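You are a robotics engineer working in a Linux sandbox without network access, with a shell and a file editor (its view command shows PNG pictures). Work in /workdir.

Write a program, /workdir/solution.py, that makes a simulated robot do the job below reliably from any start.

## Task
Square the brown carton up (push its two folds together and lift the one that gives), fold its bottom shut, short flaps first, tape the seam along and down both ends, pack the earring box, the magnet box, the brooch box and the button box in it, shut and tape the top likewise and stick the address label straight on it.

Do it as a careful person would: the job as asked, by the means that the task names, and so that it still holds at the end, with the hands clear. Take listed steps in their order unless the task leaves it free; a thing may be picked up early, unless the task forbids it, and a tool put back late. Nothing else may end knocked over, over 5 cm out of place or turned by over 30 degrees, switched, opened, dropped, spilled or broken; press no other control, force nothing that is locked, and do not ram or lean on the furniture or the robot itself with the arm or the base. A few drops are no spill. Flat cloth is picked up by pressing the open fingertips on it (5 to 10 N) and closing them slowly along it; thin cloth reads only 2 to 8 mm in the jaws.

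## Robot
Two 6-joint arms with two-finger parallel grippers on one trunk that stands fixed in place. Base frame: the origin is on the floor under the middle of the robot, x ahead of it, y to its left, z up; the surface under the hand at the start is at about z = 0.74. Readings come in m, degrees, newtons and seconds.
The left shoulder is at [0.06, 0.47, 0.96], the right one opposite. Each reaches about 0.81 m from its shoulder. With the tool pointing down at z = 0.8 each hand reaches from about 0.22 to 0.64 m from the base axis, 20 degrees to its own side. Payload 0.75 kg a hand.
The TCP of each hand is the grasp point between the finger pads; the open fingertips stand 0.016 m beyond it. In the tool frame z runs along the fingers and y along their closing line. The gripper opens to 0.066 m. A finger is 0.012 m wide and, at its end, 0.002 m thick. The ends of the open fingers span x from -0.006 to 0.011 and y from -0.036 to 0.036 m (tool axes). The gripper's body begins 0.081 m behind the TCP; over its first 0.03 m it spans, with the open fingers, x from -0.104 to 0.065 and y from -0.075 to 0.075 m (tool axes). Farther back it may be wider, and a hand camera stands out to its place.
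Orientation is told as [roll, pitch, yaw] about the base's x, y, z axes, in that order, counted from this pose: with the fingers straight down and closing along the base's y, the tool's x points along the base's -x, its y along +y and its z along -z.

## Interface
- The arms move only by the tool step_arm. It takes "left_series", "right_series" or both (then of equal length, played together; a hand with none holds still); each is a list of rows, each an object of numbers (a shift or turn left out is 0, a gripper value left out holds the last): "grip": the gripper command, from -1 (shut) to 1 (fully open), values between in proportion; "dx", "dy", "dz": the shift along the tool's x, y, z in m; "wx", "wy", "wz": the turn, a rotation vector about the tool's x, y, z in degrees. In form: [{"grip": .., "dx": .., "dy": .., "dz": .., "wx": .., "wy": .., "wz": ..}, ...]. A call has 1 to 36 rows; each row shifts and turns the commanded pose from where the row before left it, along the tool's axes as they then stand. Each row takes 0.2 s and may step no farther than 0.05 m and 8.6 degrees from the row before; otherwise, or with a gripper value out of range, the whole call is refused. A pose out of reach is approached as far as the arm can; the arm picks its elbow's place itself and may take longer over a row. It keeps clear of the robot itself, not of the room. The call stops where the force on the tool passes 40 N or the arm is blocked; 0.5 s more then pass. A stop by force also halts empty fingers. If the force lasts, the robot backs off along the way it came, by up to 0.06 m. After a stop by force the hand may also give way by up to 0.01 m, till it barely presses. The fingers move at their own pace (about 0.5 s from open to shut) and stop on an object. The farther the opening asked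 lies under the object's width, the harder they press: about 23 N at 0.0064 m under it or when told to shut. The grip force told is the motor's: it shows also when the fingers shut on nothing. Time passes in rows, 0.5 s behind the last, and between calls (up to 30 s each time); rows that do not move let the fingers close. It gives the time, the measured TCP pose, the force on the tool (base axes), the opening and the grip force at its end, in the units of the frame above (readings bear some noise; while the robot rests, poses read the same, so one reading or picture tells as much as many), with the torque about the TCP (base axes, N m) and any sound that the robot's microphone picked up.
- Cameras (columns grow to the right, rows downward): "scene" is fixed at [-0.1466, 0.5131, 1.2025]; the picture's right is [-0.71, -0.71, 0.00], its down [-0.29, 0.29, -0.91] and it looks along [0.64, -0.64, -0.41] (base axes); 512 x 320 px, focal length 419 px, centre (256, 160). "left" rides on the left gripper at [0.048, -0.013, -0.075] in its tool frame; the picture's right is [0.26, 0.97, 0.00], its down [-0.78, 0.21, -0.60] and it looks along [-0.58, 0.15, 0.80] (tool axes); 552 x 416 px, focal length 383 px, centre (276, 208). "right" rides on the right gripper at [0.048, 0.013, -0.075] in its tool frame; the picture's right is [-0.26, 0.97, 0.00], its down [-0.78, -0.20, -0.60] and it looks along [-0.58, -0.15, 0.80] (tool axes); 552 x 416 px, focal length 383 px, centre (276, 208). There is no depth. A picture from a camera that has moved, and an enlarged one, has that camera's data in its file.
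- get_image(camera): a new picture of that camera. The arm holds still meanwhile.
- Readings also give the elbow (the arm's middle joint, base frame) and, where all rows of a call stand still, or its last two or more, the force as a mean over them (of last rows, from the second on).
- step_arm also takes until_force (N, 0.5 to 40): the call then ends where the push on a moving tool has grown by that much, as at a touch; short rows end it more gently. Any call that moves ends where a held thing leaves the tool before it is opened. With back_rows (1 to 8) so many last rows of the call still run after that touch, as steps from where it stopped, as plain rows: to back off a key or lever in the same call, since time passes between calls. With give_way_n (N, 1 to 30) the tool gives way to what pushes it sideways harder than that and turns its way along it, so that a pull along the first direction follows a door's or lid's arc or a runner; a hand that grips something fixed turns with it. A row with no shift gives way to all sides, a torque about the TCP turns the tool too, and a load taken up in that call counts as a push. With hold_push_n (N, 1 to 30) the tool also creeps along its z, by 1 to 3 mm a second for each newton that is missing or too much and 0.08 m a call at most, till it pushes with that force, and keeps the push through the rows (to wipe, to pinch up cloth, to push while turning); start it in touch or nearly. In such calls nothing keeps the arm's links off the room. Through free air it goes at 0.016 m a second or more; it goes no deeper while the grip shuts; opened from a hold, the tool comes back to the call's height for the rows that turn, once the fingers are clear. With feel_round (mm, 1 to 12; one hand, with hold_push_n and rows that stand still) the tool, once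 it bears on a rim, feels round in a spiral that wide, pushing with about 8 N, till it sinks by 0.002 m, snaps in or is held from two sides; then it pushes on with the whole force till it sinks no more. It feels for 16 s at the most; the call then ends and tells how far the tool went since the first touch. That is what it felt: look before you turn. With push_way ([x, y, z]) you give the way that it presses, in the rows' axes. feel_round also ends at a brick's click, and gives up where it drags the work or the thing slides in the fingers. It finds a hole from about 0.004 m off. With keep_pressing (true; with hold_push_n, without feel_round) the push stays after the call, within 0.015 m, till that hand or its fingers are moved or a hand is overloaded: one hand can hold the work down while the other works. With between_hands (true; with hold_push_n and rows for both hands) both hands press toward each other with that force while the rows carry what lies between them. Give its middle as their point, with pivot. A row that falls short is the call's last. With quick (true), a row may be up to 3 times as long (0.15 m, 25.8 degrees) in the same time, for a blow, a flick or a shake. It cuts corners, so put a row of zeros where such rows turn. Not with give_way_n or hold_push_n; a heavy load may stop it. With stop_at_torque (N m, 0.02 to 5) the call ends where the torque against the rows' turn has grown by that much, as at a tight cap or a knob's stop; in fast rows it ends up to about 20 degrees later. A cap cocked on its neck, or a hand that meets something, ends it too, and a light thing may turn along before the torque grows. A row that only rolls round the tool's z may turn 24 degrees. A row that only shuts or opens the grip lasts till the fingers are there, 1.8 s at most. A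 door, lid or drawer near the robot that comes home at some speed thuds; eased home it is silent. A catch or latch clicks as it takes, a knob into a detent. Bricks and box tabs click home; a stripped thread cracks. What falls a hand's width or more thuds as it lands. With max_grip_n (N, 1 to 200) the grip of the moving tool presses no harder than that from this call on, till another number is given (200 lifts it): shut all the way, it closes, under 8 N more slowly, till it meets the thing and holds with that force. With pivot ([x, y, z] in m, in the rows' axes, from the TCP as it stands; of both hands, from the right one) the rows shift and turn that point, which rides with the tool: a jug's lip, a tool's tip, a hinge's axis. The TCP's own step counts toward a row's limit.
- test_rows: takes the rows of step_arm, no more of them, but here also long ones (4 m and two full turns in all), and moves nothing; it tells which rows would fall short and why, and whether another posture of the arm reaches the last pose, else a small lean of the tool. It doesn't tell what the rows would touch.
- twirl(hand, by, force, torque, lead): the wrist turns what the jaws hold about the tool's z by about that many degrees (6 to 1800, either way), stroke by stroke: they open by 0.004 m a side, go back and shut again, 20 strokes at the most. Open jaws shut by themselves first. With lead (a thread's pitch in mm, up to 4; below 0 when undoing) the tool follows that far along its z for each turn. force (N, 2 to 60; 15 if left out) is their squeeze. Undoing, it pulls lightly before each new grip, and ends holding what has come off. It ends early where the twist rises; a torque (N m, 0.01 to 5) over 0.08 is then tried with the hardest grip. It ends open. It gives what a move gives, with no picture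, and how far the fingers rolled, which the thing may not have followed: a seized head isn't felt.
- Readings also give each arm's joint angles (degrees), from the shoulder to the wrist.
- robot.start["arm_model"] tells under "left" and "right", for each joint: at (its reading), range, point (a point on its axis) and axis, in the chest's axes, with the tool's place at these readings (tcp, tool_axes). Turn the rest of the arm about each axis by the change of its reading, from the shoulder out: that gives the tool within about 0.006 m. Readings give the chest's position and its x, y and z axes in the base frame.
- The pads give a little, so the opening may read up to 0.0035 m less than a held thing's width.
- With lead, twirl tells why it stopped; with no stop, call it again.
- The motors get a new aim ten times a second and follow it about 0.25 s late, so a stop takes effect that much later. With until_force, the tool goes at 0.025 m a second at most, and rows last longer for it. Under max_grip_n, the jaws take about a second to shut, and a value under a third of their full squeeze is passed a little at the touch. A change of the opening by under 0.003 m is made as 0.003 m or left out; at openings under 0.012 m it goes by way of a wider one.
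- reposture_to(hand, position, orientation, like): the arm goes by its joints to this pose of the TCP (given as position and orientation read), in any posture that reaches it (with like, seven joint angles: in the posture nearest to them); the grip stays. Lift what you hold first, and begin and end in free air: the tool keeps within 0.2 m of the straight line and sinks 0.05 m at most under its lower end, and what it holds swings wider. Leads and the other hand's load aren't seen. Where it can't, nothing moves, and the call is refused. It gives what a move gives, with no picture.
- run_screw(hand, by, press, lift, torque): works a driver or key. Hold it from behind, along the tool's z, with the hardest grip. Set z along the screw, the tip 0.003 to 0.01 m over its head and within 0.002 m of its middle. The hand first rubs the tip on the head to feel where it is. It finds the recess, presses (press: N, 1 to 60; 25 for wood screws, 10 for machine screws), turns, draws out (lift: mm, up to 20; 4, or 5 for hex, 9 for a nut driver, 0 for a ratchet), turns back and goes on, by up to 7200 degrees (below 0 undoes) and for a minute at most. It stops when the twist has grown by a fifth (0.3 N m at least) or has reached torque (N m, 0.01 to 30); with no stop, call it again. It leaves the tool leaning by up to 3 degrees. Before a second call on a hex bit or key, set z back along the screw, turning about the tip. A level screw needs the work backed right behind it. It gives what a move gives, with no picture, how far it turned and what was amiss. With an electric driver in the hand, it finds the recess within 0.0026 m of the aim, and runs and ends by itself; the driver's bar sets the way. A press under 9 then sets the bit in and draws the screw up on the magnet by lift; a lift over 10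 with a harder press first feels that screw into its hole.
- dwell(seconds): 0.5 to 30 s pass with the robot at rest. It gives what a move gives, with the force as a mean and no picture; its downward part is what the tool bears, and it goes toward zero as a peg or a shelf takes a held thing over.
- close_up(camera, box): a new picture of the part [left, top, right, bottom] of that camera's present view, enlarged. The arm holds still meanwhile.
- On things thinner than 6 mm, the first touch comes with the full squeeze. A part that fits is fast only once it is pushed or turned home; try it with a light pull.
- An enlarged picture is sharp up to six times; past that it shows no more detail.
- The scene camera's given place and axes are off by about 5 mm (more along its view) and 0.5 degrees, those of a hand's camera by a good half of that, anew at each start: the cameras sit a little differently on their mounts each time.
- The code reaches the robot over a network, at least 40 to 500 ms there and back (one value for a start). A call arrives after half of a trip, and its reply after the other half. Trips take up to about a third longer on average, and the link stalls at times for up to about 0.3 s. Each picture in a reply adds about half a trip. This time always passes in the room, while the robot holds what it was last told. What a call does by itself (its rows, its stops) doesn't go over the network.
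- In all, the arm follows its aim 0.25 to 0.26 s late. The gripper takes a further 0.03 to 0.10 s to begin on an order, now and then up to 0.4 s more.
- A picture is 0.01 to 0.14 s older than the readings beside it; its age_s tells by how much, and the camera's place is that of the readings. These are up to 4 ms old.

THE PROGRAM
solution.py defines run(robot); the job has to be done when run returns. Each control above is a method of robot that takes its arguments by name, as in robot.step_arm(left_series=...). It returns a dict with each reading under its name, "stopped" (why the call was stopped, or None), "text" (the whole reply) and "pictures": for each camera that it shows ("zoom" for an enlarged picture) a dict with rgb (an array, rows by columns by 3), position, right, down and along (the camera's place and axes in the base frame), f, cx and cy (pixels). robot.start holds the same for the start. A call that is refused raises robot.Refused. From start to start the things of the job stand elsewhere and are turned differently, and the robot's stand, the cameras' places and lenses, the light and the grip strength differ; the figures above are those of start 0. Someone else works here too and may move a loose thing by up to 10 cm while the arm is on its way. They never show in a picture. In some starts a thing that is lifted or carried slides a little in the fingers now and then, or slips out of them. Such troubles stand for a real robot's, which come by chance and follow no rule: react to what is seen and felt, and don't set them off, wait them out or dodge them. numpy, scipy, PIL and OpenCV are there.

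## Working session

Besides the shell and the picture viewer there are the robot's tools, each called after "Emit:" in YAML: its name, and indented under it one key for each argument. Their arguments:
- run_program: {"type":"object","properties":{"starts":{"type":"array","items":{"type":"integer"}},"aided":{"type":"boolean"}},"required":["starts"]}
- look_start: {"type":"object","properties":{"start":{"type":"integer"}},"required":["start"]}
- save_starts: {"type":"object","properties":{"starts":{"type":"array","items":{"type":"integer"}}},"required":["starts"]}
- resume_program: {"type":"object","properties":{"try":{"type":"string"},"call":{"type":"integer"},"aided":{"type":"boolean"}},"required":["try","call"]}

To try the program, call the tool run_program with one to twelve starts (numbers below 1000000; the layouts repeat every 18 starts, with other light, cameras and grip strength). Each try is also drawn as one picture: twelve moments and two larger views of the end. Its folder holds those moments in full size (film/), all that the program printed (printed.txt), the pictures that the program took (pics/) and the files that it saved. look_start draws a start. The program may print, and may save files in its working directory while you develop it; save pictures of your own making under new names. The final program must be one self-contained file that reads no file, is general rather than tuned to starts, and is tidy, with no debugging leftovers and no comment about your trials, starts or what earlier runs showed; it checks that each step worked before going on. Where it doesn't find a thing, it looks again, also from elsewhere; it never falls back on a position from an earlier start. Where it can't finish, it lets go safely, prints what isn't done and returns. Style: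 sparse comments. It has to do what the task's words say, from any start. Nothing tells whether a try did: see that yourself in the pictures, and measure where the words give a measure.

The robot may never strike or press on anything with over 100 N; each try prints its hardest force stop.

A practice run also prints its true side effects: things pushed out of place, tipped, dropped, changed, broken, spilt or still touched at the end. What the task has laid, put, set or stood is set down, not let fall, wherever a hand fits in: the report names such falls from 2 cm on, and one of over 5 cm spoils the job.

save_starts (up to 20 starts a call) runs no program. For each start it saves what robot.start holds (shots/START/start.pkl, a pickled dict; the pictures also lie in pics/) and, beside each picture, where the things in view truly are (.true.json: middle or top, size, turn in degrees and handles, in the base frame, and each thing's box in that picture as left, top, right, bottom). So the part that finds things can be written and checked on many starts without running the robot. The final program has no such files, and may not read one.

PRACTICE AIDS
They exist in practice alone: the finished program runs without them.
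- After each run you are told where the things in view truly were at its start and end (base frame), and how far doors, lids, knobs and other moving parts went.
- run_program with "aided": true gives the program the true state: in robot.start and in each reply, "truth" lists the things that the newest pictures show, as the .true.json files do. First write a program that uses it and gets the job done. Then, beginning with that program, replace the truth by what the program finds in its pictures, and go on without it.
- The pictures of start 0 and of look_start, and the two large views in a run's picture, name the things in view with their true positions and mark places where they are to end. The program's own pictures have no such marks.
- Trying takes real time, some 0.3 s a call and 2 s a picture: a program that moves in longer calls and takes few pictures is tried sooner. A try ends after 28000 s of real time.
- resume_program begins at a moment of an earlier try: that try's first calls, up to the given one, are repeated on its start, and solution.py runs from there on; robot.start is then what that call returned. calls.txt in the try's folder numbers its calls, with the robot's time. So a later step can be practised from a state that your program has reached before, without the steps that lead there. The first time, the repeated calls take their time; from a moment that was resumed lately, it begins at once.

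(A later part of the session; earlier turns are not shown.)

View /workdir/runs/066_start1/film.png

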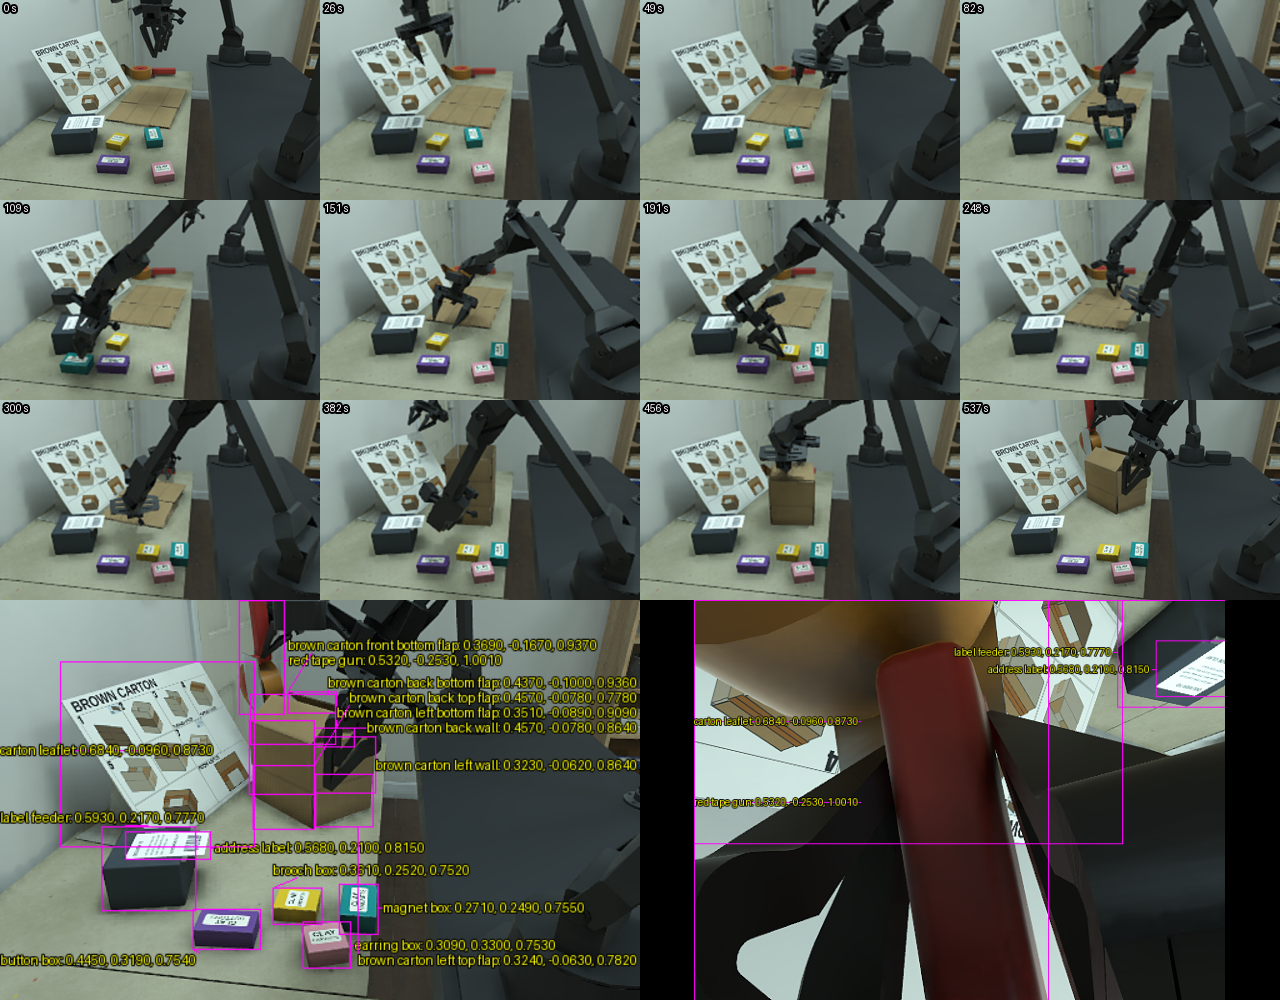

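```bash
cd /workdir; cat src/10_core.py src/12_robot.py
```

```text
"""Erects a flat carton, tapes its bottom, packs four boxes, tapes its top and labels it."""
import copy
from itertools import product

import cv2
import numpy as np
from scipy import ndimage, sparse
from scipy.optimize import least_squares
from scipy.sparse.linalg import spsolve
from scipy.spatial.transform import Rotation

X, Y, Z = np.eye(3)
TABLE = 0.74
HANDS = ('left', 'right')
DOWN = np.diag([-1.0, 1.0, -1.0])
CUBE = np.array(list(product((-1, 1), repeat=3)))


class Trouble(Exception):
    pass


def vec(*v):
    return np.array(v, float)


def unit(v):
    return np.asarray(v, float) / np.linalg.norm(v)


def norm(v):
    return float(np.linalg.norm(v))


def wrap(deg, period=360.0):
    return (deg + period / 2) % period - period / 2


def turn(rv):
    """Rotation matrix of a rotation vector in degrees."""
    return cv2.Rodrigues(np.radians(np.asarray(rv, float)))[0]


def spin(axis, degrees):
    """Rotation matrices about a coordinate axis, for one angle or many."""
    a, i, j = np.radians(degrees), (axis + 1) % 3, (axis + 2) % 3
    R = np.zeros(np.shape(a) + (3, 3))
    R[..., axis, axis] = 1
    R[..., i, i] = R[..., j, j] = np.cos(a)
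    R[..., j, i] = np.sin(a)
    R[..., i, j] = -R[..., j, i]
    return R


def rotvec(R):
    return Rotation.from_matrix(R).as_rotvec(degrees=True)


def rpy(roll, pitch, yaw):
    return turn(Z * yaw) @ turn(Y * pitch) @ turn(X * roll) @ DOWN


def heading(v):
    return float(np.degrees(np.arctan2(v[1], v[0])))


def axes(z, y):
    """Tool axes with the fingers along z, closing along y."""
    z = unit(z)
    y = unit(np.asarray(y, float) - z * np.dot(y, z))
    return np.stack([np.cross(y, z), y, z], 1)


class Pose:
    def __init__(self, p, R=None):
        self.p = np.array(p, float)
        self.R = np.eye(3) if R is None else np.array(R, float)

    def __matmul__(self, other):
        if isinstance(other, Pose):
            return Pose(self.p + self.R @ other.p, self.R @ other.R)
        return np.asarray(other) @ self.R.T + self.p

    def __add__(self, shift):
        return Pose(self.p + shift, self.R)

    def __sub__(self, shift):
        return Pose(self.p - shift, self.R)

    @property
    def inv(self):
        return Pose(-self.R.T @ self.p, self.R.T)

    def about(self, point, rv):
        R = turn(rv)
        return Pose(point + R @ (self.p - point), R @ self.R)

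    def toward(self, other, share):
        return Pose(self.p + (other.p - self.p) * share, self.R @ turn(rotvec(self.R.T @ other.R) * share))

    def apart(self, other):
        return norm(other.p - self.p), norm(rotvec(self.R.T @ other.R))


class Block:
    """A cuboid between two corners of a frame: obstacle, occluder and part of a model."""

    def __init__(self, frame, low, high, tint=None, yaw=0):
        low, high = np.minimum(low, high), np.maximum(low, high)
        self.pose, self.half, self.tint = frame @ Pose((low + high) / 2, spin(2, yaw) if yaw else None), (high - low) / 2, tint

    def points(self, spacing):
        ticks = [np.linspace(-h, h, int(2 * h / spacing) + 2) if 2 * h > spacing / 3 else [0.0] for h in self.half]
        return self.pose @ np.stack(np.meshgrid(*ticks), -1).reshape(-1, 3)

    def spheres(self):
        """Rows of centre and radius that roughly fill the block."""
        radius = max(self.half.min(), 0.012)
        ticks = [np.linspace(radius - h, h - radius, int(h / radius) + 1) if h > radius else [0.0] for h in self.half]
        centres = self.pose @ np.stack(np.meshgrid(*ticks), -1).reshape(-1, 3)
        return np.c_[centres, np.full(len(centres), radius * 1.15)]


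class Solid:
    def __init__(self, blocks):
        self.p = np.array([b.pose.p for b in blocks]).reshape(-1, 1, 3)
        self.R = np.array([b.pose.R for b in blocks]).reshape(-1, 3, 3)
        self.half = np.array([b.half for b in blocks]).reshape(-1, 1, 3)

    def distance(self, points):
        d = np.abs((points - self.p) @ self.R) - self.half
        return (np.linalg.norm(np.maximum(d, 0), axis=2) + np.minimum(d.max(2), 0)).min(0, initial=9.0)

    def depth(self, eye, rays):
        """How many of its lengths each ray runs before it meets the solid."""
        start, step = (eye - self.p) @ self.R, rays @ self.R + 1e-12
        a, b = (-self.half - start) / step, (self.half - start) / step
        enter, leave = np.minimum(a, b).max(2), np.maximum(a, b).min(2)
        return np.where((enter <= leave) & (enter > 0), enter, np.inf).min(0, initial=np.inf)


class Camera:
    """A picture and the place it was taken from."""

    def __init__(self, picture):
        self.rgb = np.ascontiguousarray(picture['rgb'])
        R = np.stack([picture[k] for k in ('right', 'down', 'along')], 1)
        self.pose = Pose(picture['position'], Rotation.from_matrix(R).as_matrix())
        self.f = float(picture['f'])
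        self.centre = vec(picture['cx'], picture['cy']) - 0.5
        self.size = vec(self.rgb.shape[1], self.rgb.shape[0])
        self.free = np.full(self.rgb.shape[:2], 9.0, np.float32)

    def project(self, points):
        d = (np.asarray(points) - self.pose.p) @ self.pose.R
        return self.centre + self.f * d[..., :2] / np.maximum(d[..., 2:], 1e-3)

    def rays(self, pixels):
        d = (np.asarray(pixels, float) - self.centre) / self.f
        return np.concatenate([d, np.ones_like(d[..., :1])], -1) @ self.pose.R.T

    def hide(self, points):
        """Notes how deep the view is free where the hull of these points of the robot stands."""
        depth = self.depth(points)
        if (depth > 0.008).sum() > 2:
            hull = cv2.convexHull(np.clip(self.project(points[depth > 0.008]), -2e4, 2e4).astype(np.int32))
            self.free = np.minimum(self.free, cv2.fillConvexPoly(np.full_like(self.free, 9.0), hull, float(max(depth.min(), 0))))

    def depth(self, points):
        return (points - self.pose.p) @ self.pose.R[:, 2]

    def shows(self, points):
        depth = self.depth(points)
        return (depth > 0.03) & (self.sample(self.free, self.project(points), cv2.INTER_NEAREST) > depth)

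    def sample(self, image, pixels, way=cv2.INTER_LINEAR):
        flat = np.clip(pixels, -9, 9999).astype(np.float32).reshape(-1, 2)
        rows = np.resize(flat, (len(flat) // 4096 + 1, min(max(len(flat), 1), 4096), 2))
        values = cv2.remap(image, rows, None, way).reshape((-1,) + image.shape[2:])
        return values[:len(flat)].reshape(pixels.shape[:-1] + image.shape[2:])

    def hit(self, pixels, level, normal=Z):
        r = self.rays(pixels)
        return self.pose.p + r * ((level - self.pose.p @ normal) / (r @ normal))[..., None]


# ---------------------------------------------------------------- the robot

class Arm:
    """Kinematics and shape of one arm, its calibration and the state of its command."""
    UPPER, FORE, HAND, CRANK = 0.3059, 0.3, 0.2, 11.31
    LOW = vec(-170, -100, 6, -170, -101, -171)
    HIGH = vec(170, 67, 174, 170, 122, 171)
    FRICTION, BINDING = vec(0.14, 0.38, 0.38, 0.14, 0.18, 0.19), vec(0, 1.05, 0, 0, 0, 0)
    SAG = vec(0, 2.05, 0.8, 7.0, 2.5, 0)
    GIVE = vec(0.3, 0.23, 0.23, 0.6, 0.4, 3.0)
    SWEEP = np.radians([0.6, 0.6, 0.45, 0.25, 0.3, 0.15])
    FINGER = np.array([[0.003, 0.002, 0.010, 0.007], [0.002, 0.005, -0.005, 0.011],
                       [-0.001, 0.009, -0.025, 0.016], [-0.005, 0.013, -0.05, 0.022]])
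    PALM = np.array([[x, y, -0.081, 0.014] for x in (-0.019, 0.009) for y in np.linspace(-0.064, 0.064, 6)]
                    + [[-0.082, 0, -0.115, 0.031], [-0.045, 0, -0.135, 0.022]])

    def __init__(self, name, model):
        self.name = name
        self.side = 1 if name == 'left' else -1
        self.shoulder = vec(*model['point'][1]) + vec(0, 0, 0.96)
        self.signs = vec(-self.side, 1, 1, -self.side, 1, -self.side)
        self.offset = np.zeros(6)
        self.mount = Pose(np.zeros(3))
        self.bias = np.zeros(6)
        self.drift = np.zeros(6)
        self.command = self.goal = self.q = self.read = self.read_q = self.force = self.camera = self.lens = None
        self.gap = 0.066
        self.load, self.held = None, np.zeros((0, 4))
        self.weight, self.centre_of_mass = 0.0, np.zeros(3)

    def chain(self, q):
        """Tool pose, joint axes and a point on each axis, for one posture or many."""
        q = np.transpose(q)
        R = spin(2, q[0])
        elbow = self.shoulder + self.UPPER * (R @ spin(1, q[1] + self.CRANK))[..., 2]
        fore = R @ spin(1, q[1] + q[2] - 90)
        wrist = elbow + self.FORE * fore[..., 0]
        rolled = fore @ spin(0, q[3])
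        bent = rolled @ spin(1, q[4])
        tool = bent @ spin(0, q[5]) @ spin(1, 90)
        base = self.shoulder + 0 * elbow
        directions = np.array([R[..., 2], R[..., 1], R[..., 1], fore[..., 0], rolled[..., 1], bent[..., 0]])
        return Pose(wrist + self.HAND * tool[..., 2], tool), directions, np.array([base, base, elbow, wrist, wrist, wrist])

    def forward(self, q):
        return self.chain(q)[0]

    def inverse(self, pose, near):
        w = pose.p - self.HAND * pose.R[:, 2] - self.shoulder
        a, b = self.UPPER, self.FORE
        d = np.clip(norm(w), 0.05, a + b - 1e-6)
        lift = np.degrees(np.arctan2(w[2], np.hypot(w[0], w[1])) + np.arccos((a * a + d * d - b * b) / (2 * a * d)))
        slope = lift - 180 + np.degrees(np.arccos((a * a + b * b - d * d) / (2 * a * b)))
        q = vec(heading(w), 90 - lift - self.CRANK, lift + self.CRANK - slope, 0, 0, 0)
        M = spin(1, slope) @ spin(2, -q[0]) @ pose.R @ spin(1, -90)
        wrist = np.degrees([np.arctan2(M[1, 0], -M[2, 0]), np.arccos(np.clip(M[0, 0], -1, 1)), np.arctan2(M[0, 1], M[0, 2])])
        options = [near[3:] + wrap(v - near[3:]) for v in (wrist, vec(wrist[0] + 180, -wrist[1], wrist[2] + 180))]
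        q[3:] = min(options, key=lambda v: norm(v - near[3:]))
        return q

    def postures(self, pose):
        q = self.inverse(pose, vec(0, 0, 0, 0, 90, 0))
        return [np.r_[q[:3], wrap(w)] for w in (q[3:], vec(q[3] + 180, -q[4], q[5] + 180))]

    def track(self, poses, q, step=0.025, twist=8.0):
        """Joint angles along straight lines through the poses, beginning at q."""
        qs = [q]
        for a, b in zip(poses, poses[1:]):
            shift, angle = a.apart(b)
            n = int(max(shift / step, angle / twist)) + 1
            for k in range(1, n + 1):
                qs.append(self.inverse(a.toward(b, k / n), qs[-1]))
        return np.array(qs)

    def margin(self, q):
        """Degrees left before a joint limit or the stretched elbow."""
        q = np.atleast_2d(q)
        r = q - self.offset
        return float(min((r - self.LOW).min(), (self.HIGH - r).min(), q[:, 2].min() - self.CRANK - 12))

    def bend(self, q):
        """Degrees from the straight wrist, near which rows can't be followed."""
        return np.abs(q[..., 4] - self.offset[4])

    def hand(self, gap=None):
        """Rows of centre and radius in the tool's frame: 17 for wrist and palm, then the fingers and what they hold."""
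        finger = self.FINGER + [0, (self.gap if gap is None else gap) / 2, 0, 0]
        return np.vstack([[[0, 0, -0.16, 0.034], [0, 0, -0.122, 0.034], [0.049, -0.013 * self.side, -0.088, 0.021]],
                          self.PALM, finger, finger * [1, -1, 1, 1], self.held])

    def body(self, q, gap=None):
        """Centres and radii of spheres that cover the arm: 10 for the links, then the hand."""
        (tool, _, joints), hand = self.chain(q), self.hand(gap)
        centres = np.concatenate([np.linspace(joints[1], joints[2], 7, axis=-2)[..., 3:, :],
                                  np.linspace(joints[2], joints[3], 7, axis=-2)[..., 1:, :],
                                  tool.p[..., None, :] + hand[:, :3] @ np.swapaxes(tool.R, -1, -2)], -2)
        return centres, np.r_[[0.042] * 4, [0.036] * 6, hand[:, 3]]

    def uprightness(self, qs):
        """How far the top of the held thing points up, from -1 to 1."""
        return self.forward(qs).R[:, 2] @ self.load[1].pose.R[:, 2] if self.load else np.ones(len(qs))

    def hulls(self, q):
        """Convex pieces of the arm, for masking pictures."""
        tool = self.forward(q)
        for s in (1, -1):
            yield tool @ np.array([[x, s * (self.gap / 2 + y), 0.0175 - d] for d in np.linspace(0, 0.09, 19)
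                                   for x in (-0.0045 - 0.42 * d, 0.0105 + 0.17 * d) for y in (-0.0012, 0.004 + 0.42 * d)])
        ball = Rotation.create_group('O').apply(unit([1, 2, 3])) * 1.3
        centres, radii = self.body(q)
        for group in (np.s_[:4], np.s_[3:10], np.s_[9:12], np.s_[13:25], np.s_[25:27], np.s_[11:13]):
            yield (centres[group, None] + radii[group, None, None] * ball).reshape(-1, 3)

    def bearing(self, pose, force, at=None):
        """The aim with which the soft joints, standing at pose, push with that force."""
        q = self.inverse(pose, self.q)
        tool, directions, points = self.chain(q)
        torque = (directions * np.cross((pose.p if at is None else at) - points, force)).sum(1)
        return pose @ tool.inv @ self.forward(q + self.GIVE * torque)

    def motor_aim(self, q, drift):
        """The pose to command so that the sagging, sticking joints arrive at q."""
        tool, directions, points = self.chain(q)
        lever = lambda j, p: np.cross(p - points[j], -Z) @ directions[j]
        hand = tool.p - 0.11 * tool.R[:, 2]
        load = vec(0, 0.4 * lever(1, points[2]) + 0.6 * lever(1, points[3]), 0.4 * lever(2, points[3]), 0, 0, 0)
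        load += [0.7 * lever(j, hand) for j in range(6)]
        carried = self.weight * vec(*[lever(j, tool @ self.centre_of_mass) for j in range(6)])
        friction = self.FRICTION + self.BINDING * np.abs(load + 0.11 * carried)
        return self.forward(q - self.offset - self.SAG * load - self.GIVE * carried + friction * drift + self.bias)

    def take(self, reading):
        self.read = Pose(reading[self.name + '_position'], rpy(*reading[self.name + '_orientation']))
        near = np.delete(reading[self.name + '_joint angles'], 2) * self.signs
        self.read_q = self.inverse(self.read, near)
        self.gap = reading[self.name + '_finger_gap']
        self.force = vec(*reading[self.name + '_force'])

    @property
    def now(self):
        return self.forward(self.read_q + self.offset)

    def rebase(self):
        self.q = self.read_q + self.offset
        self.goal = self.forward(self.q)

    def true_camera(self, pose, read_q):
        return self.forward(read_q + self.offset) @ self.forward(read_q).inv @ pose @ self.mount


class Rig:
    """Both arms and the cameras, in calibrated coordinates."""

    def __init__(self, robot):
        self.robot = robot
        self.arms = {h: Arm(h, robot.start['arm_model'][h]) for h in HANDS}
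        self.left, self.right = self.arms['left'], self.arms['right']
        self.scene = Camera(robot.start['pictures']['scene'])
        self.take(robot.start)
        for arm in self.arms.values():
            arm.rebase()
            arm.command = arm.read
            arm.camera = Camera(robot.start['pictures'][arm.name])
            arm.lens = arm.read.inv @ arm.camera.pose

    def take(self, reading):
        self.reading = reading
        for arm in self.arms.values():
            arm.take(reading)

    def call(self, name, **arguments):
        reply = getattr(self.robot, name)(**arguments)
        if 'left_position' in reply:
            self.take(reply)
        return reply

    def look(self, name, box=None):
        if box is None:
            view = Camera(self.call('get_image', camera=name)['pictures'][name])
        else:
            view = Camera(self.call('close_up', camera=name, box=[int(b) for b in box])['pictures']['zoom'])
        view.name, view.told = name, view.pose
        if name == 'scene':
            view.pose = self.scene.pose
        else:
            arm = self.arms[name]
            view.read_q = arm.read_q
            view.pose = arm.true_camera(view.told, view.read_q)
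        for arm in self.arms.values():
            for k, hull in enumerate(arm.hulls(arm.read_q + arm.offset)):
                if k < 2 or arm.name != name:
                    view.hide(hull)
        return view

    def reposture(self, hand, q):
        """Goes by the joints, which also pins the commanded pose down."""
        arm = self.arms[hand]
        arm.drift = np.sign(q - arm.q)
        aim = arm.motor_aim(q, arm.drift)
        angles = Rotation.from_matrix(aim.R @ DOWN).as_euler('xyz', degrees=True)
        self.call('reposture_to', hand=hand, position=aim.p.tolist(), orientation=angles.tolist(),
                  like=np.insert((q - arm.offset) * arm.signs, 2, 0).tolist())
        arm.command, arm.q, arm.goal = aim, q.copy(), arm.forward(q)

    def move(self, left=None, right=None, step=0.03, twist=7.0, **options):
        """Straight lines through the given poses."""
        ways = {h: w if isinstance(w, list) else [w] for h, w in zip(HANDS, (left, right)) if w is not None}
        tracks = {h: [] for h in ways}
        at = {h: self.arms[h].goal for h in ways}
        q = {h: self.arms[h].q for h in ways}
        for leg in zip(*ways.values()):
            spans = np.array([at[h].apart(to) for h, to in zip(ways, leg)]).max(0)
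            n = max(1, int(np.ceil(max(spans[0] / step, spans[1] / twist) - 1e-6)))
            for h, to in zip(ways, leg):
                for k in range(1, n + 1):
                    q[h] = self.arms[h].inverse(at[h].toward(to, k / n), q[h])
                    tracks[h].append(q[h])
                at[h] = to
        self.play(tracks, **options)

    def swing(self, left=None, right=None, pace=6.5, **options):
        """Straight lines in joint space to the given joint angles."""
        ends = {h: q for h, q in zip(HANDS, (left, right)) if q is not None}
        n = max(1, int(np.ceil(max(np.abs(q - self.arms[h].q).max() for h, q in ends.items()) / pace)))
        self.play({h: list(np.linspace(self.arms[h].q, q, n + 1)[1:]) for h, q in ends.items()}, **options)

    def play(self, tracks, grip=None, rest=0, **options):
        grips = grip if isinstance(grip, dict) else {h: grip for h in tracks}
        steps = {}
        for h, track in tracks.items():
            arm = self.arms[h]
            q, drift, steps[h] = arm.q, arm.drift, []
            for to in track + track[-1:] * rest:
                if arm.margin(to) < min(-2.0, arm.margin(q) - 0.01):
                    raise Trouble(f'a place is out of reach of the {h} arm')
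                drift = np.clip(drift + (to - q) / 0.12, -1, 1)
                steps[h].append((to, drift, arm.motor_aim(to, drift)))
                q = to
        rows = {h: [] for h in tracks}
        last = {h: self.arms[h].command for h in tracks}
        for group in zip(*steps.values()):
            spans = np.array([last[h].apart(s[2]) for h, s in zip(tracks, group)]).max(0)
            n = max(1, int(np.ceil(max(spans[0] / 0.048, spans[1] / 8.4))))
            for h, (q, drift, aim) in zip(tracks, group):
                rows[h] += [(q, drift, last[h].toward(aim, k / n)) for k in range(1, n + 1)]
                last[h] = aim
        for first in range(0, len(next(iter(rows.values()))), 36):
            series = {}
            for h in tracks:
                arm, series[h + '_series'] = self.arms[h], []
                for q, drift, aim in rows[h][first:first + 36]:
                    d = arm.command.inv @ aim
                    row = dict(zip(('dx', 'dy', 'dz', 'wx', 'wy', 'wz'), np.r_[d.p, rotvec(d.R)].tolist()))
                    if grips.get(h) is not None:
                        row['grip'] = float(grips[h])
                    series[h + '_series'].append(row)
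                    arm.command, arm.q, arm.drift = aim, q, drift
                arm.goal = arm.forward(arm.q)
            reply = self.call('step_arm', **series, **options)
            short = 'out of reach' in reply['text']
            if short or reply['stopped']:
                for h in tracks:
                    arm = self.arms[h]
                    arm.command = arm.read
                    arm.rebase()
                    if short:
                        self.reposture(h, arm.q)
                raise Trouble('a move stopped short: ' + (reply['stopped'] or 'out of reach'))

    def grip(self, hand, gap, rest=1, **options):
        value = np.clip(gap / 0.033 - 1, -1, 1)
        self.play({hand: [self.arms[hand].q]}, grip=value, rest=rest, **options)
        return self.arms[hand].gap

    def settle(self, *hands, within=0.0015, tries=3):
        """Takes up what the joints still lack of the goal; for free air."""
        for _ in range(tries):
            late = [h for h in hands if self.arms[h].now.apart(self.arms[h].goal)[0] > within
                    or self.arms[h].now.apart(self.arms[h].goal)[1] > within * 500]
            if not late:
                break
            for h in late:
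                arm = self.arms[h]
                error = np.clip(arm.q - arm.read_q - arm.offset, -2, 2)
                back = (error * arm.drift < 0) & (np.abs(error) > 0.15)
                arm.bias = np.clip(arm.bias + np.where(error * arm.drift > 0, 0.9, 0.6 * back) * error, -3, 3)
                arm.drift = np.where(back | (error * arm.drift > 0), np.sign(error), arm.drift)
            self.play({h: [self.arms[h].q] for h in late})
```

```bash
cd /workdir; cat src/13_things.py src/14_plan.py
```

```text
# ---------------------------------------------------------------- the things

def flat(x, y, yaw, z=TABLE):
    return Pose((x, y, z), spin(2, yaw))


class Thing:
    """A rigid thing made of cuboids, each given as the arguments of a Block."""

    def __init__(self, pose, parts):
        self.pose, self.parts, self.angles, self.outlines = pose, parts, np.zeros(0), {}

    def blocks(self):
        return [Block(self.pose, *part) for part in self.parts]

    def corner_points(self):
        return np.vstack([b.pose @ (CUBE * b.half) for b in self.blocks()])

    def outline(self):
        """Points all over the thing; twins of the same shape share them."""
        shape = self.angles.round().tobytes()
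        if shape not in self.outlines:
            self.outlines[shape] = self.pose.inv @ np.vstack([b.points(0.035) for b in self.blocks()])
        return self.pose @ self.outlines[shape]

    def at(self, pose):
        twin = copy.copy(self)
        twin.pose, twin.angles = pose, self.angles.copy()
        return twin

    def changed(self, step):
        """The twin that is shifted, turned about its middle and bent by the step."""
        twin = self.at(self.pose.about(self.middle.p, step[3:6]) + step[:3])
        twin.angles += step[6:]
        return twin

    def tumbles(self):
        """The thing tipped over onto its other sides."""
        twins = [self.at(self.pose.about(self.middle.p, self.pose.R @ rv)) for rv in (90 * X, 90 * Y, -90 * X, 180 * X)]
        return [twin.at(twin.pose + Z * (TABLE - twin.corner_points()[:, 2].min())) for twin in twins]

    @property
    def play(self):
        """How far each angle may be from what is expected."""
        return self.angles

    @property
    def middle(self):
        return self.pose

    @property
    def yaw(self):
        return heading(self.pose.R[:, 0])


class Carton(Thing):
    """The frame has x along the long walls and z toward the bottom; flap angles count inward from straight on."""
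    LONG, WIDE, BOARD, FLAP = 0.21, 0.15, 0.0035, 0.076
    HINGE = 0.048, 0.044
    END, SIDE, LID = LONG / 2 + BOARD, WIDE / 2 + BOARD, HINGE[0] + BOARD

    def __init__(self, pose, shear=2.0):
        super().__init__(pose, None)
        self.angles, self.taped = np.r_[shear, np.zeros(8)], frozenset()

    @property
    def play(self):
        ends = [0.1 if roll in self.taped or self.shear < 8 else 25 if roll == self.roll else 2.5 for roll in (0, -180)]
        return np.r_[12 if self.roll == 90 else 2.5, np.repeat(ends, 4)]

    @property
    def shear(self):
        return self.angles[0]

    @property
    def roll(self):
        return int(wrap(90 * round(heading(self.pose.R[2, [2, 1]]) / 90)))

    @property
    def upper_index(self):
        """Where the angles of the upper flaps are kept, long and short by turns."""
        return np.arange(4) + (1 if self.pose.R[2, 2] > 0 else 5)

    @property
    def upper(self):
        return self.angles[self.upper_index]

    @property
    def middle(self):
        return Pose(self.pose @ self.corners().mean(0), self.pose.R)

    @property
    def lid(self):
        """Frame on the upper face as it is when shut, x along the seam."""
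        return Pose(self.middle.p + self.LID * Z, spin(2, self.yaw))

    def folded(self, first, angle):
        twin = self.at(self.pose)
        twin.angles[self.upper_index[first::2]] = angle
        return twin

    @property
    def ground(self):
        """Frame on the table under the wall that the carton lies on at first."""
        return flat(*self.pose.p[:2], self.yaw)

    def laid(self, ground):
        return self.at(ground @ self.ground.inv @ self.pose)

    def sheared(self, angle):
        twin = self.at(self.pose)
        twin.angles[0] = angle
        return twin

    def resting(self, x, y, yaw, roll):
        twin = self.at(Pose(0 * Z, spin(2, yaw) @ spin(0, roll)))
        low = twin.corner_points()[:, 2].min()
        return twin.at(twin.pose + np.r_[vec(x, y) - twin.middle.p[:2], TABLE - low])

    def corners(self):
        """Hinge lines counter-clockwise; the first wall is the one that lay on the table."""
        a, b = vec(-self.LONG, -self.WIDE, 0) / 2, vec(self.LONG, -self.WIDE, 0) / 2
        rise = self.WIDE * spin(2, self.shear)[:, 0]
        return np.array([a, b, b + rise, a + rise])

    def blocks(self):
        blocks, corners = [], self.corners()
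        for k in range(4):
            a, b = corners[[k, (k + 1) % 4]]
            wall = self.pose @ Pose((a + b) / 2, spin(2, heading(b - a)))
            half, high = norm(b - a) / 2, self.HINGE[k % 2]
            blocks.append(Block(wall, (-half, -self.BOARD, -high), (half, 0, high), 'brown'))
            for end, angle in zip((1, -1), self.angles[1 + k::4]):
                blocks.append(Block(wall @ Pose(end * high * Z, spin(0, -end * angle)),
                                    (self.BOARD - half, -self.BOARD, 0), (half - self.BOARD, 0, end * self.FLAP), 'brown'))
        return blocks


BOXES = {'earring box': (0.052, 0.052, 0.026), 'magnet box': (0.075, 0.05, 0.03),
         'brooch box': (0.062, 0.05, 0.024), 'button box': (0.08, 0.045, 0.028)}
GUN = [((-0.153, -0.028, -0.015), (-0.023, -0.0085, 0.015), 'red'), ((0.085, -0.062, -0.029), (0.153, -0.015, 0.029))
       ] + [((-0.0164, -0.0015, -0.025), (0.0896, 0.0195, 0.025), 'orange', yaw) for yaw in np.arange(0, 180, 22.5)]
ROLLER, ROLLER_RADIUS = vec(0.14, -0.049, 0), 0.0125
GUN_GRIP = Pose((-0.0525, -0.019, -0.0065), spin(1, -53) @ spin(2, 180) @ DOWN)
FEEDER = [((-0.059, -0.05, 0), (0.059, 0.058, 0.074), 'slate'), ((-0.038, -0.0835, 0.075), (0.038, 0.0315, 0.076), 'paper')]


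def box(name, pose):
    length, width, height = BOXES[name]
    return Thing(pose, [((-length / 2, -width / 2, 0), (length / 2, width / 2, height), name)])


def leaflet(foot):
    return Thing(foot @ Pose(0 * Z, spin(1, 30)), [((0, -0.21, 0), (0.004, 0.21, 0.308))])


def fixtures(rig):
    origin = Pose(0 * Z)
    robot = [((-0.4, -0.7, 0), (0.186, 0.7, 0.84))] + [(a.shoulder - (0.07, 0.07, 0.2), a.shoulder + (0.06, 0.07, 0.04))
                                                    for a in rig.arms.values()]
    beyond = [((0.8, -1, 0), (1.0, 1, 1.6)), ((0.24, 0.38, 0), (1.0, 1, 0.815)), ((0.58, 0.48, 0), (1.0, 1, 1.05))]
    return {'table': Thing(origin, [((0.19, -1, 0), (1.0, 1, TABLE))]), 'robot': Thing(origin, robot),
            'beyond': Thing(origin, beyond)}


# ---------------------------------------------------------------- planning

class Room:
    """What one arm has to keep clear of; only its fingers and their load may meet what it is to touch."""

    def __init__(self, rig, hand, touch=(), instead=None, beside=None):
        self.arm = rig.arms[hand]
        blocks = {name: thing.blocks() for name, thing in {**rig.things, **(instead or {})}.items() if thing}
        self.everything = Solid([b for group in blocks.values() for b in group])
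        self.untouchable = Solid([b for name, group in blocks.items() if name not in touch for b in group])
        other = rig.arms[HANDS[1 - HANDS.index(hand)]]
        beside = [other.q] if beside is None else beside
        self.others = [[np.concatenate(part) for part in zip(*(other.body(q - offset) for q in beside))] for offset in (0, other.offset)]
        self.trunk = Solid(blocks['robot'])

    def clearance(self, qs, gap=None):
        centres, radii = self.arm.body(np.atleast_2d(qs), gap)
        gaps = [solid.distance(centres[:, part].reshape(-1, 3)).reshape(len(centres), -1) - radii[part]
                for solid, part in ((self.everything, np.s_[:27]), (self.untouchable, np.s_[27:]))]
        gaps.append(between((centres[:, :7], radii[:7]), (centres[:, 12:], radii[12:])))
        # The robot guards itself by its readings, so those need room as well.
        read = self.arm.body(np.atleast_2d(qs) - self.arm.offset, gap)[0]
        gaps.append(self.trunk.distance(read[:, 7:27].reshape(-1, 3)).reshape(len(read), -1) - radii[7:27] + 0.004)
        gaps += [between((mine, radii), other) - 0.008 for mine, other in zip((centres, read), self.others) if other]
        return np.hstack(gaps).min(1)

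    def rate(self, poses, gap=None):
        """The better wrist posture for a way through the poses, as (score, joint angles); below 0 it can't be done."""
        best = -9.0, None
        for q in self.arm.postures(poses[0]):
            if self.arm.margin(q) < 0:
                continue
            qs = self.arm.track(poses, q)
            slack = min(self.arm.margin(qs) / 12, (self.arm.bend(qs).min() - 10) / 15, 1)
            if slack > max(best[0], 0) - 0.3:
                slack = min(slack, self.clearance(qs, gap).min() / 0.02)
                if slack > 0:
                    slack *= 1 - np.abs(q - self.arm.q).sum() / 4000
            if slack > best[0]:
                best = slack, qs
        return best

    def path(self, start, goal, margin):
        """Corners of a joint space path that keeps the margin, or nearly as much as its ends do."""
        arm, rng = self.arm, np.random.default_rng(0)
        ends = np.array([start, goal])
        given = self.clearance(ends) - 0.002
        least = arm.uprightness(ends).min() - 0.2

        def free(a, b):
            qs = np.linspace(a, b, int(np.abs(b - a) @ arm.SWEEP / 0.015) + 2)
            need = np.minimum(margin, (given + 0.08 * (np.abs(qs[:, None] - ends) @ arm.SWEEP)).min(1))
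            return (all((self.clearance(qs[k::4]) >= need[k::4]).all() for k in range(min(4, len(qs))))
                    and arm.uprightness(qs).min() > least)

        def trace(tree, k):
            return [] if k is None else trace(tree, tree[k][1]) + [tree[k][0]]

        def grow(tree, to, reach):
            k = int((np.abs(np.array([node[0] for node in tree]) - to) @ arm.SWEEP).argmin())
            share = min(1.0, reach / (np.abs(to - tree[k][0]) @ arm.SWEEP + 1e-9))
            q = tree[k][0] + (to - tree[k][0]) * share
            if free(tree[k][0], q):
                tree.append((q, k))
                return q

        if free(start, goal):
            return [start, goal]
        trees = [(start, None)], [(goal, None)]
        for attempt in range(3000):
            mine, theirs = trees[attempt % 2], trees[1 - attempt % 2]
            spread = vec(15, 20, 20, 20, 20, 20) * rng.uniform(0.2, 1.5 + attempt / 300)
            to = start + (goal - start) * rng.integers(3) / 2 + rng.normal(size=6) * spread - vec(0, 10, 0, 0, 0, 0)
            q = grow(mine, np.clip(to, arm.LOW + vec(8, 60, 40, 8, 8, 8), arm.HIGH - 8), rng.choice([0.08, 0.25, 1.0]))
            if q is not None and grow(theirs, q, 9.0) is not None:
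                corners = trace(trees[0], len(trees[0]) - 1) + trace(trees[1], len(trees[1]) - 1)[-2::-1]
                for _ in range(40):
                    i, j = sorted(rng.integers(len(corners) - 1, size=2))
                    a, b = (corners[k] + (corners[k + 1] - corners[k]) * rng.random() for k in (i, j))
                    if i < j and len(corners) - (j - i) < 6 and free(a, b):
                        corners[i + 1:j + 1] = a, b
                    k = rng.integers(len(corners))
                    if 0 < k < len(corners) - 1 and free(corners[k - 1], corners[k + 1]):
                        del corners[k]
                return corners


def between(a, b):
    """For each sphere of a, the gap to the nearest sphere of b."""
    return (np.linalg.norm(a[0][..., None, :] - b[0][..., None, :, :], axis=-1) - b[1]).min(-1) - a[1]


def each(value, hand):
    return value.get(hand) if isinstance(value, dict) else value


class Mover(Rig):
    """Adds moves that keep clear of the known things."""

    def __init__(self, robot):
        super().__init__(robot)
        self.things = fixtures(self)

    def travel(self, hand, q, gap=None):
        arm = self.arms[hand]
        pace = 0.024 if arm.load else 0.035
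        if gap is not None and gap < arm.gap - 0.003:
            self.grip(hand, gap)
        room = Room(self, hand)
        corners = room.path(arm.q, q, 0.025) or room.path(arm.q, q, 0.01)
        if corners is None:
            raise Trouble(f'no free way for the {hand} arm')
        arm.bias = np.zeros(6)
        track = []
        for a, b in zip(corners, corners[1:]):
            tips = arm.body(np.linspace(a, b, 9))[0][:, 10:]
            length = np.linalg.norm(np.diff(tips, axis=0), axis=2).max(1).sum()
            track += list(np.linspace(a, b, int(max(length / pace, np.abs(b - a).max() / (200 * pace))) + 2)[1:]) + [b]
        self.play({hand: track}, rest=1)
        if gap is not None and gap > arm.gap + 0.003:
            self.grip(hand, gap)

    def choose(self, way, options, gap=None, touch=(), instead=None, beside=(), enough=0.85, least=0.0):
        """The best of the options (cost, *choices), for which way gives each hand's poses; as (choices, joint tracks)."""
        rooms, best = {}, (least, None)
        for cost, *choices in sorted(options, key=lambda option: option[0]):
            if best[1] and best[0] > enough * (1 - cost):
                break
            score, tracks, ways = 1 - cost, {}, way(*choices)
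            for hand, poses in (ways or {}).items():
                if hand not in rooms:
                    rooms[hand] = Room(self, hand, touch, instead, beside)
                slack, tracks[hand] = rooms[hand].rate(poses, each(gap, hand))
                score = min(score, slack * (1 - cost))
                if score <= best[0]:
                    break
            if ways and score > best[0]:
                best = score, (choices, tracks)
        return best[1]

    def enter(self, way, options, what, gap=None, touch=(), instead=None, beside=(), enough=0.85):
        """Goes to the first poses of the best option and gives its choices; the other arm makes room unless it works beside."""
        chosen = self.choose(way, options, gap, touch, instead, beside, enough)
        if chosen is None:
            raise Trouble(f'no way to {what}')
        choices, tracks = chosen
        for hand, other in (HANDS, HANDS[::-1]):
            if other in tracks and not len(beside):
                needed = tracks[other][:1] if hand in tracks else tracks[other]
                centres, radii = self.arms[other].body(needed)
                if between((centres, radii), self.arms[hand].body(self.arms[hand].q)).min() < 0.04:
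                    self.withdraw(hand)
        for hand, qs in tracks.items():
            self.travel(hand, qs[0], each(gap, hand))
        return choices

    def home(self, hand):
        arm = self.arms[hand]
        return min(arm.postures(Pose((0.3, 0.36 * arm.side, 1.02), rpy(0, -25, 0))), key=lambda q: norm(q - arm.q))

    def withdraw(self, hand):
        self.travel(hand, self.home(hand))
```

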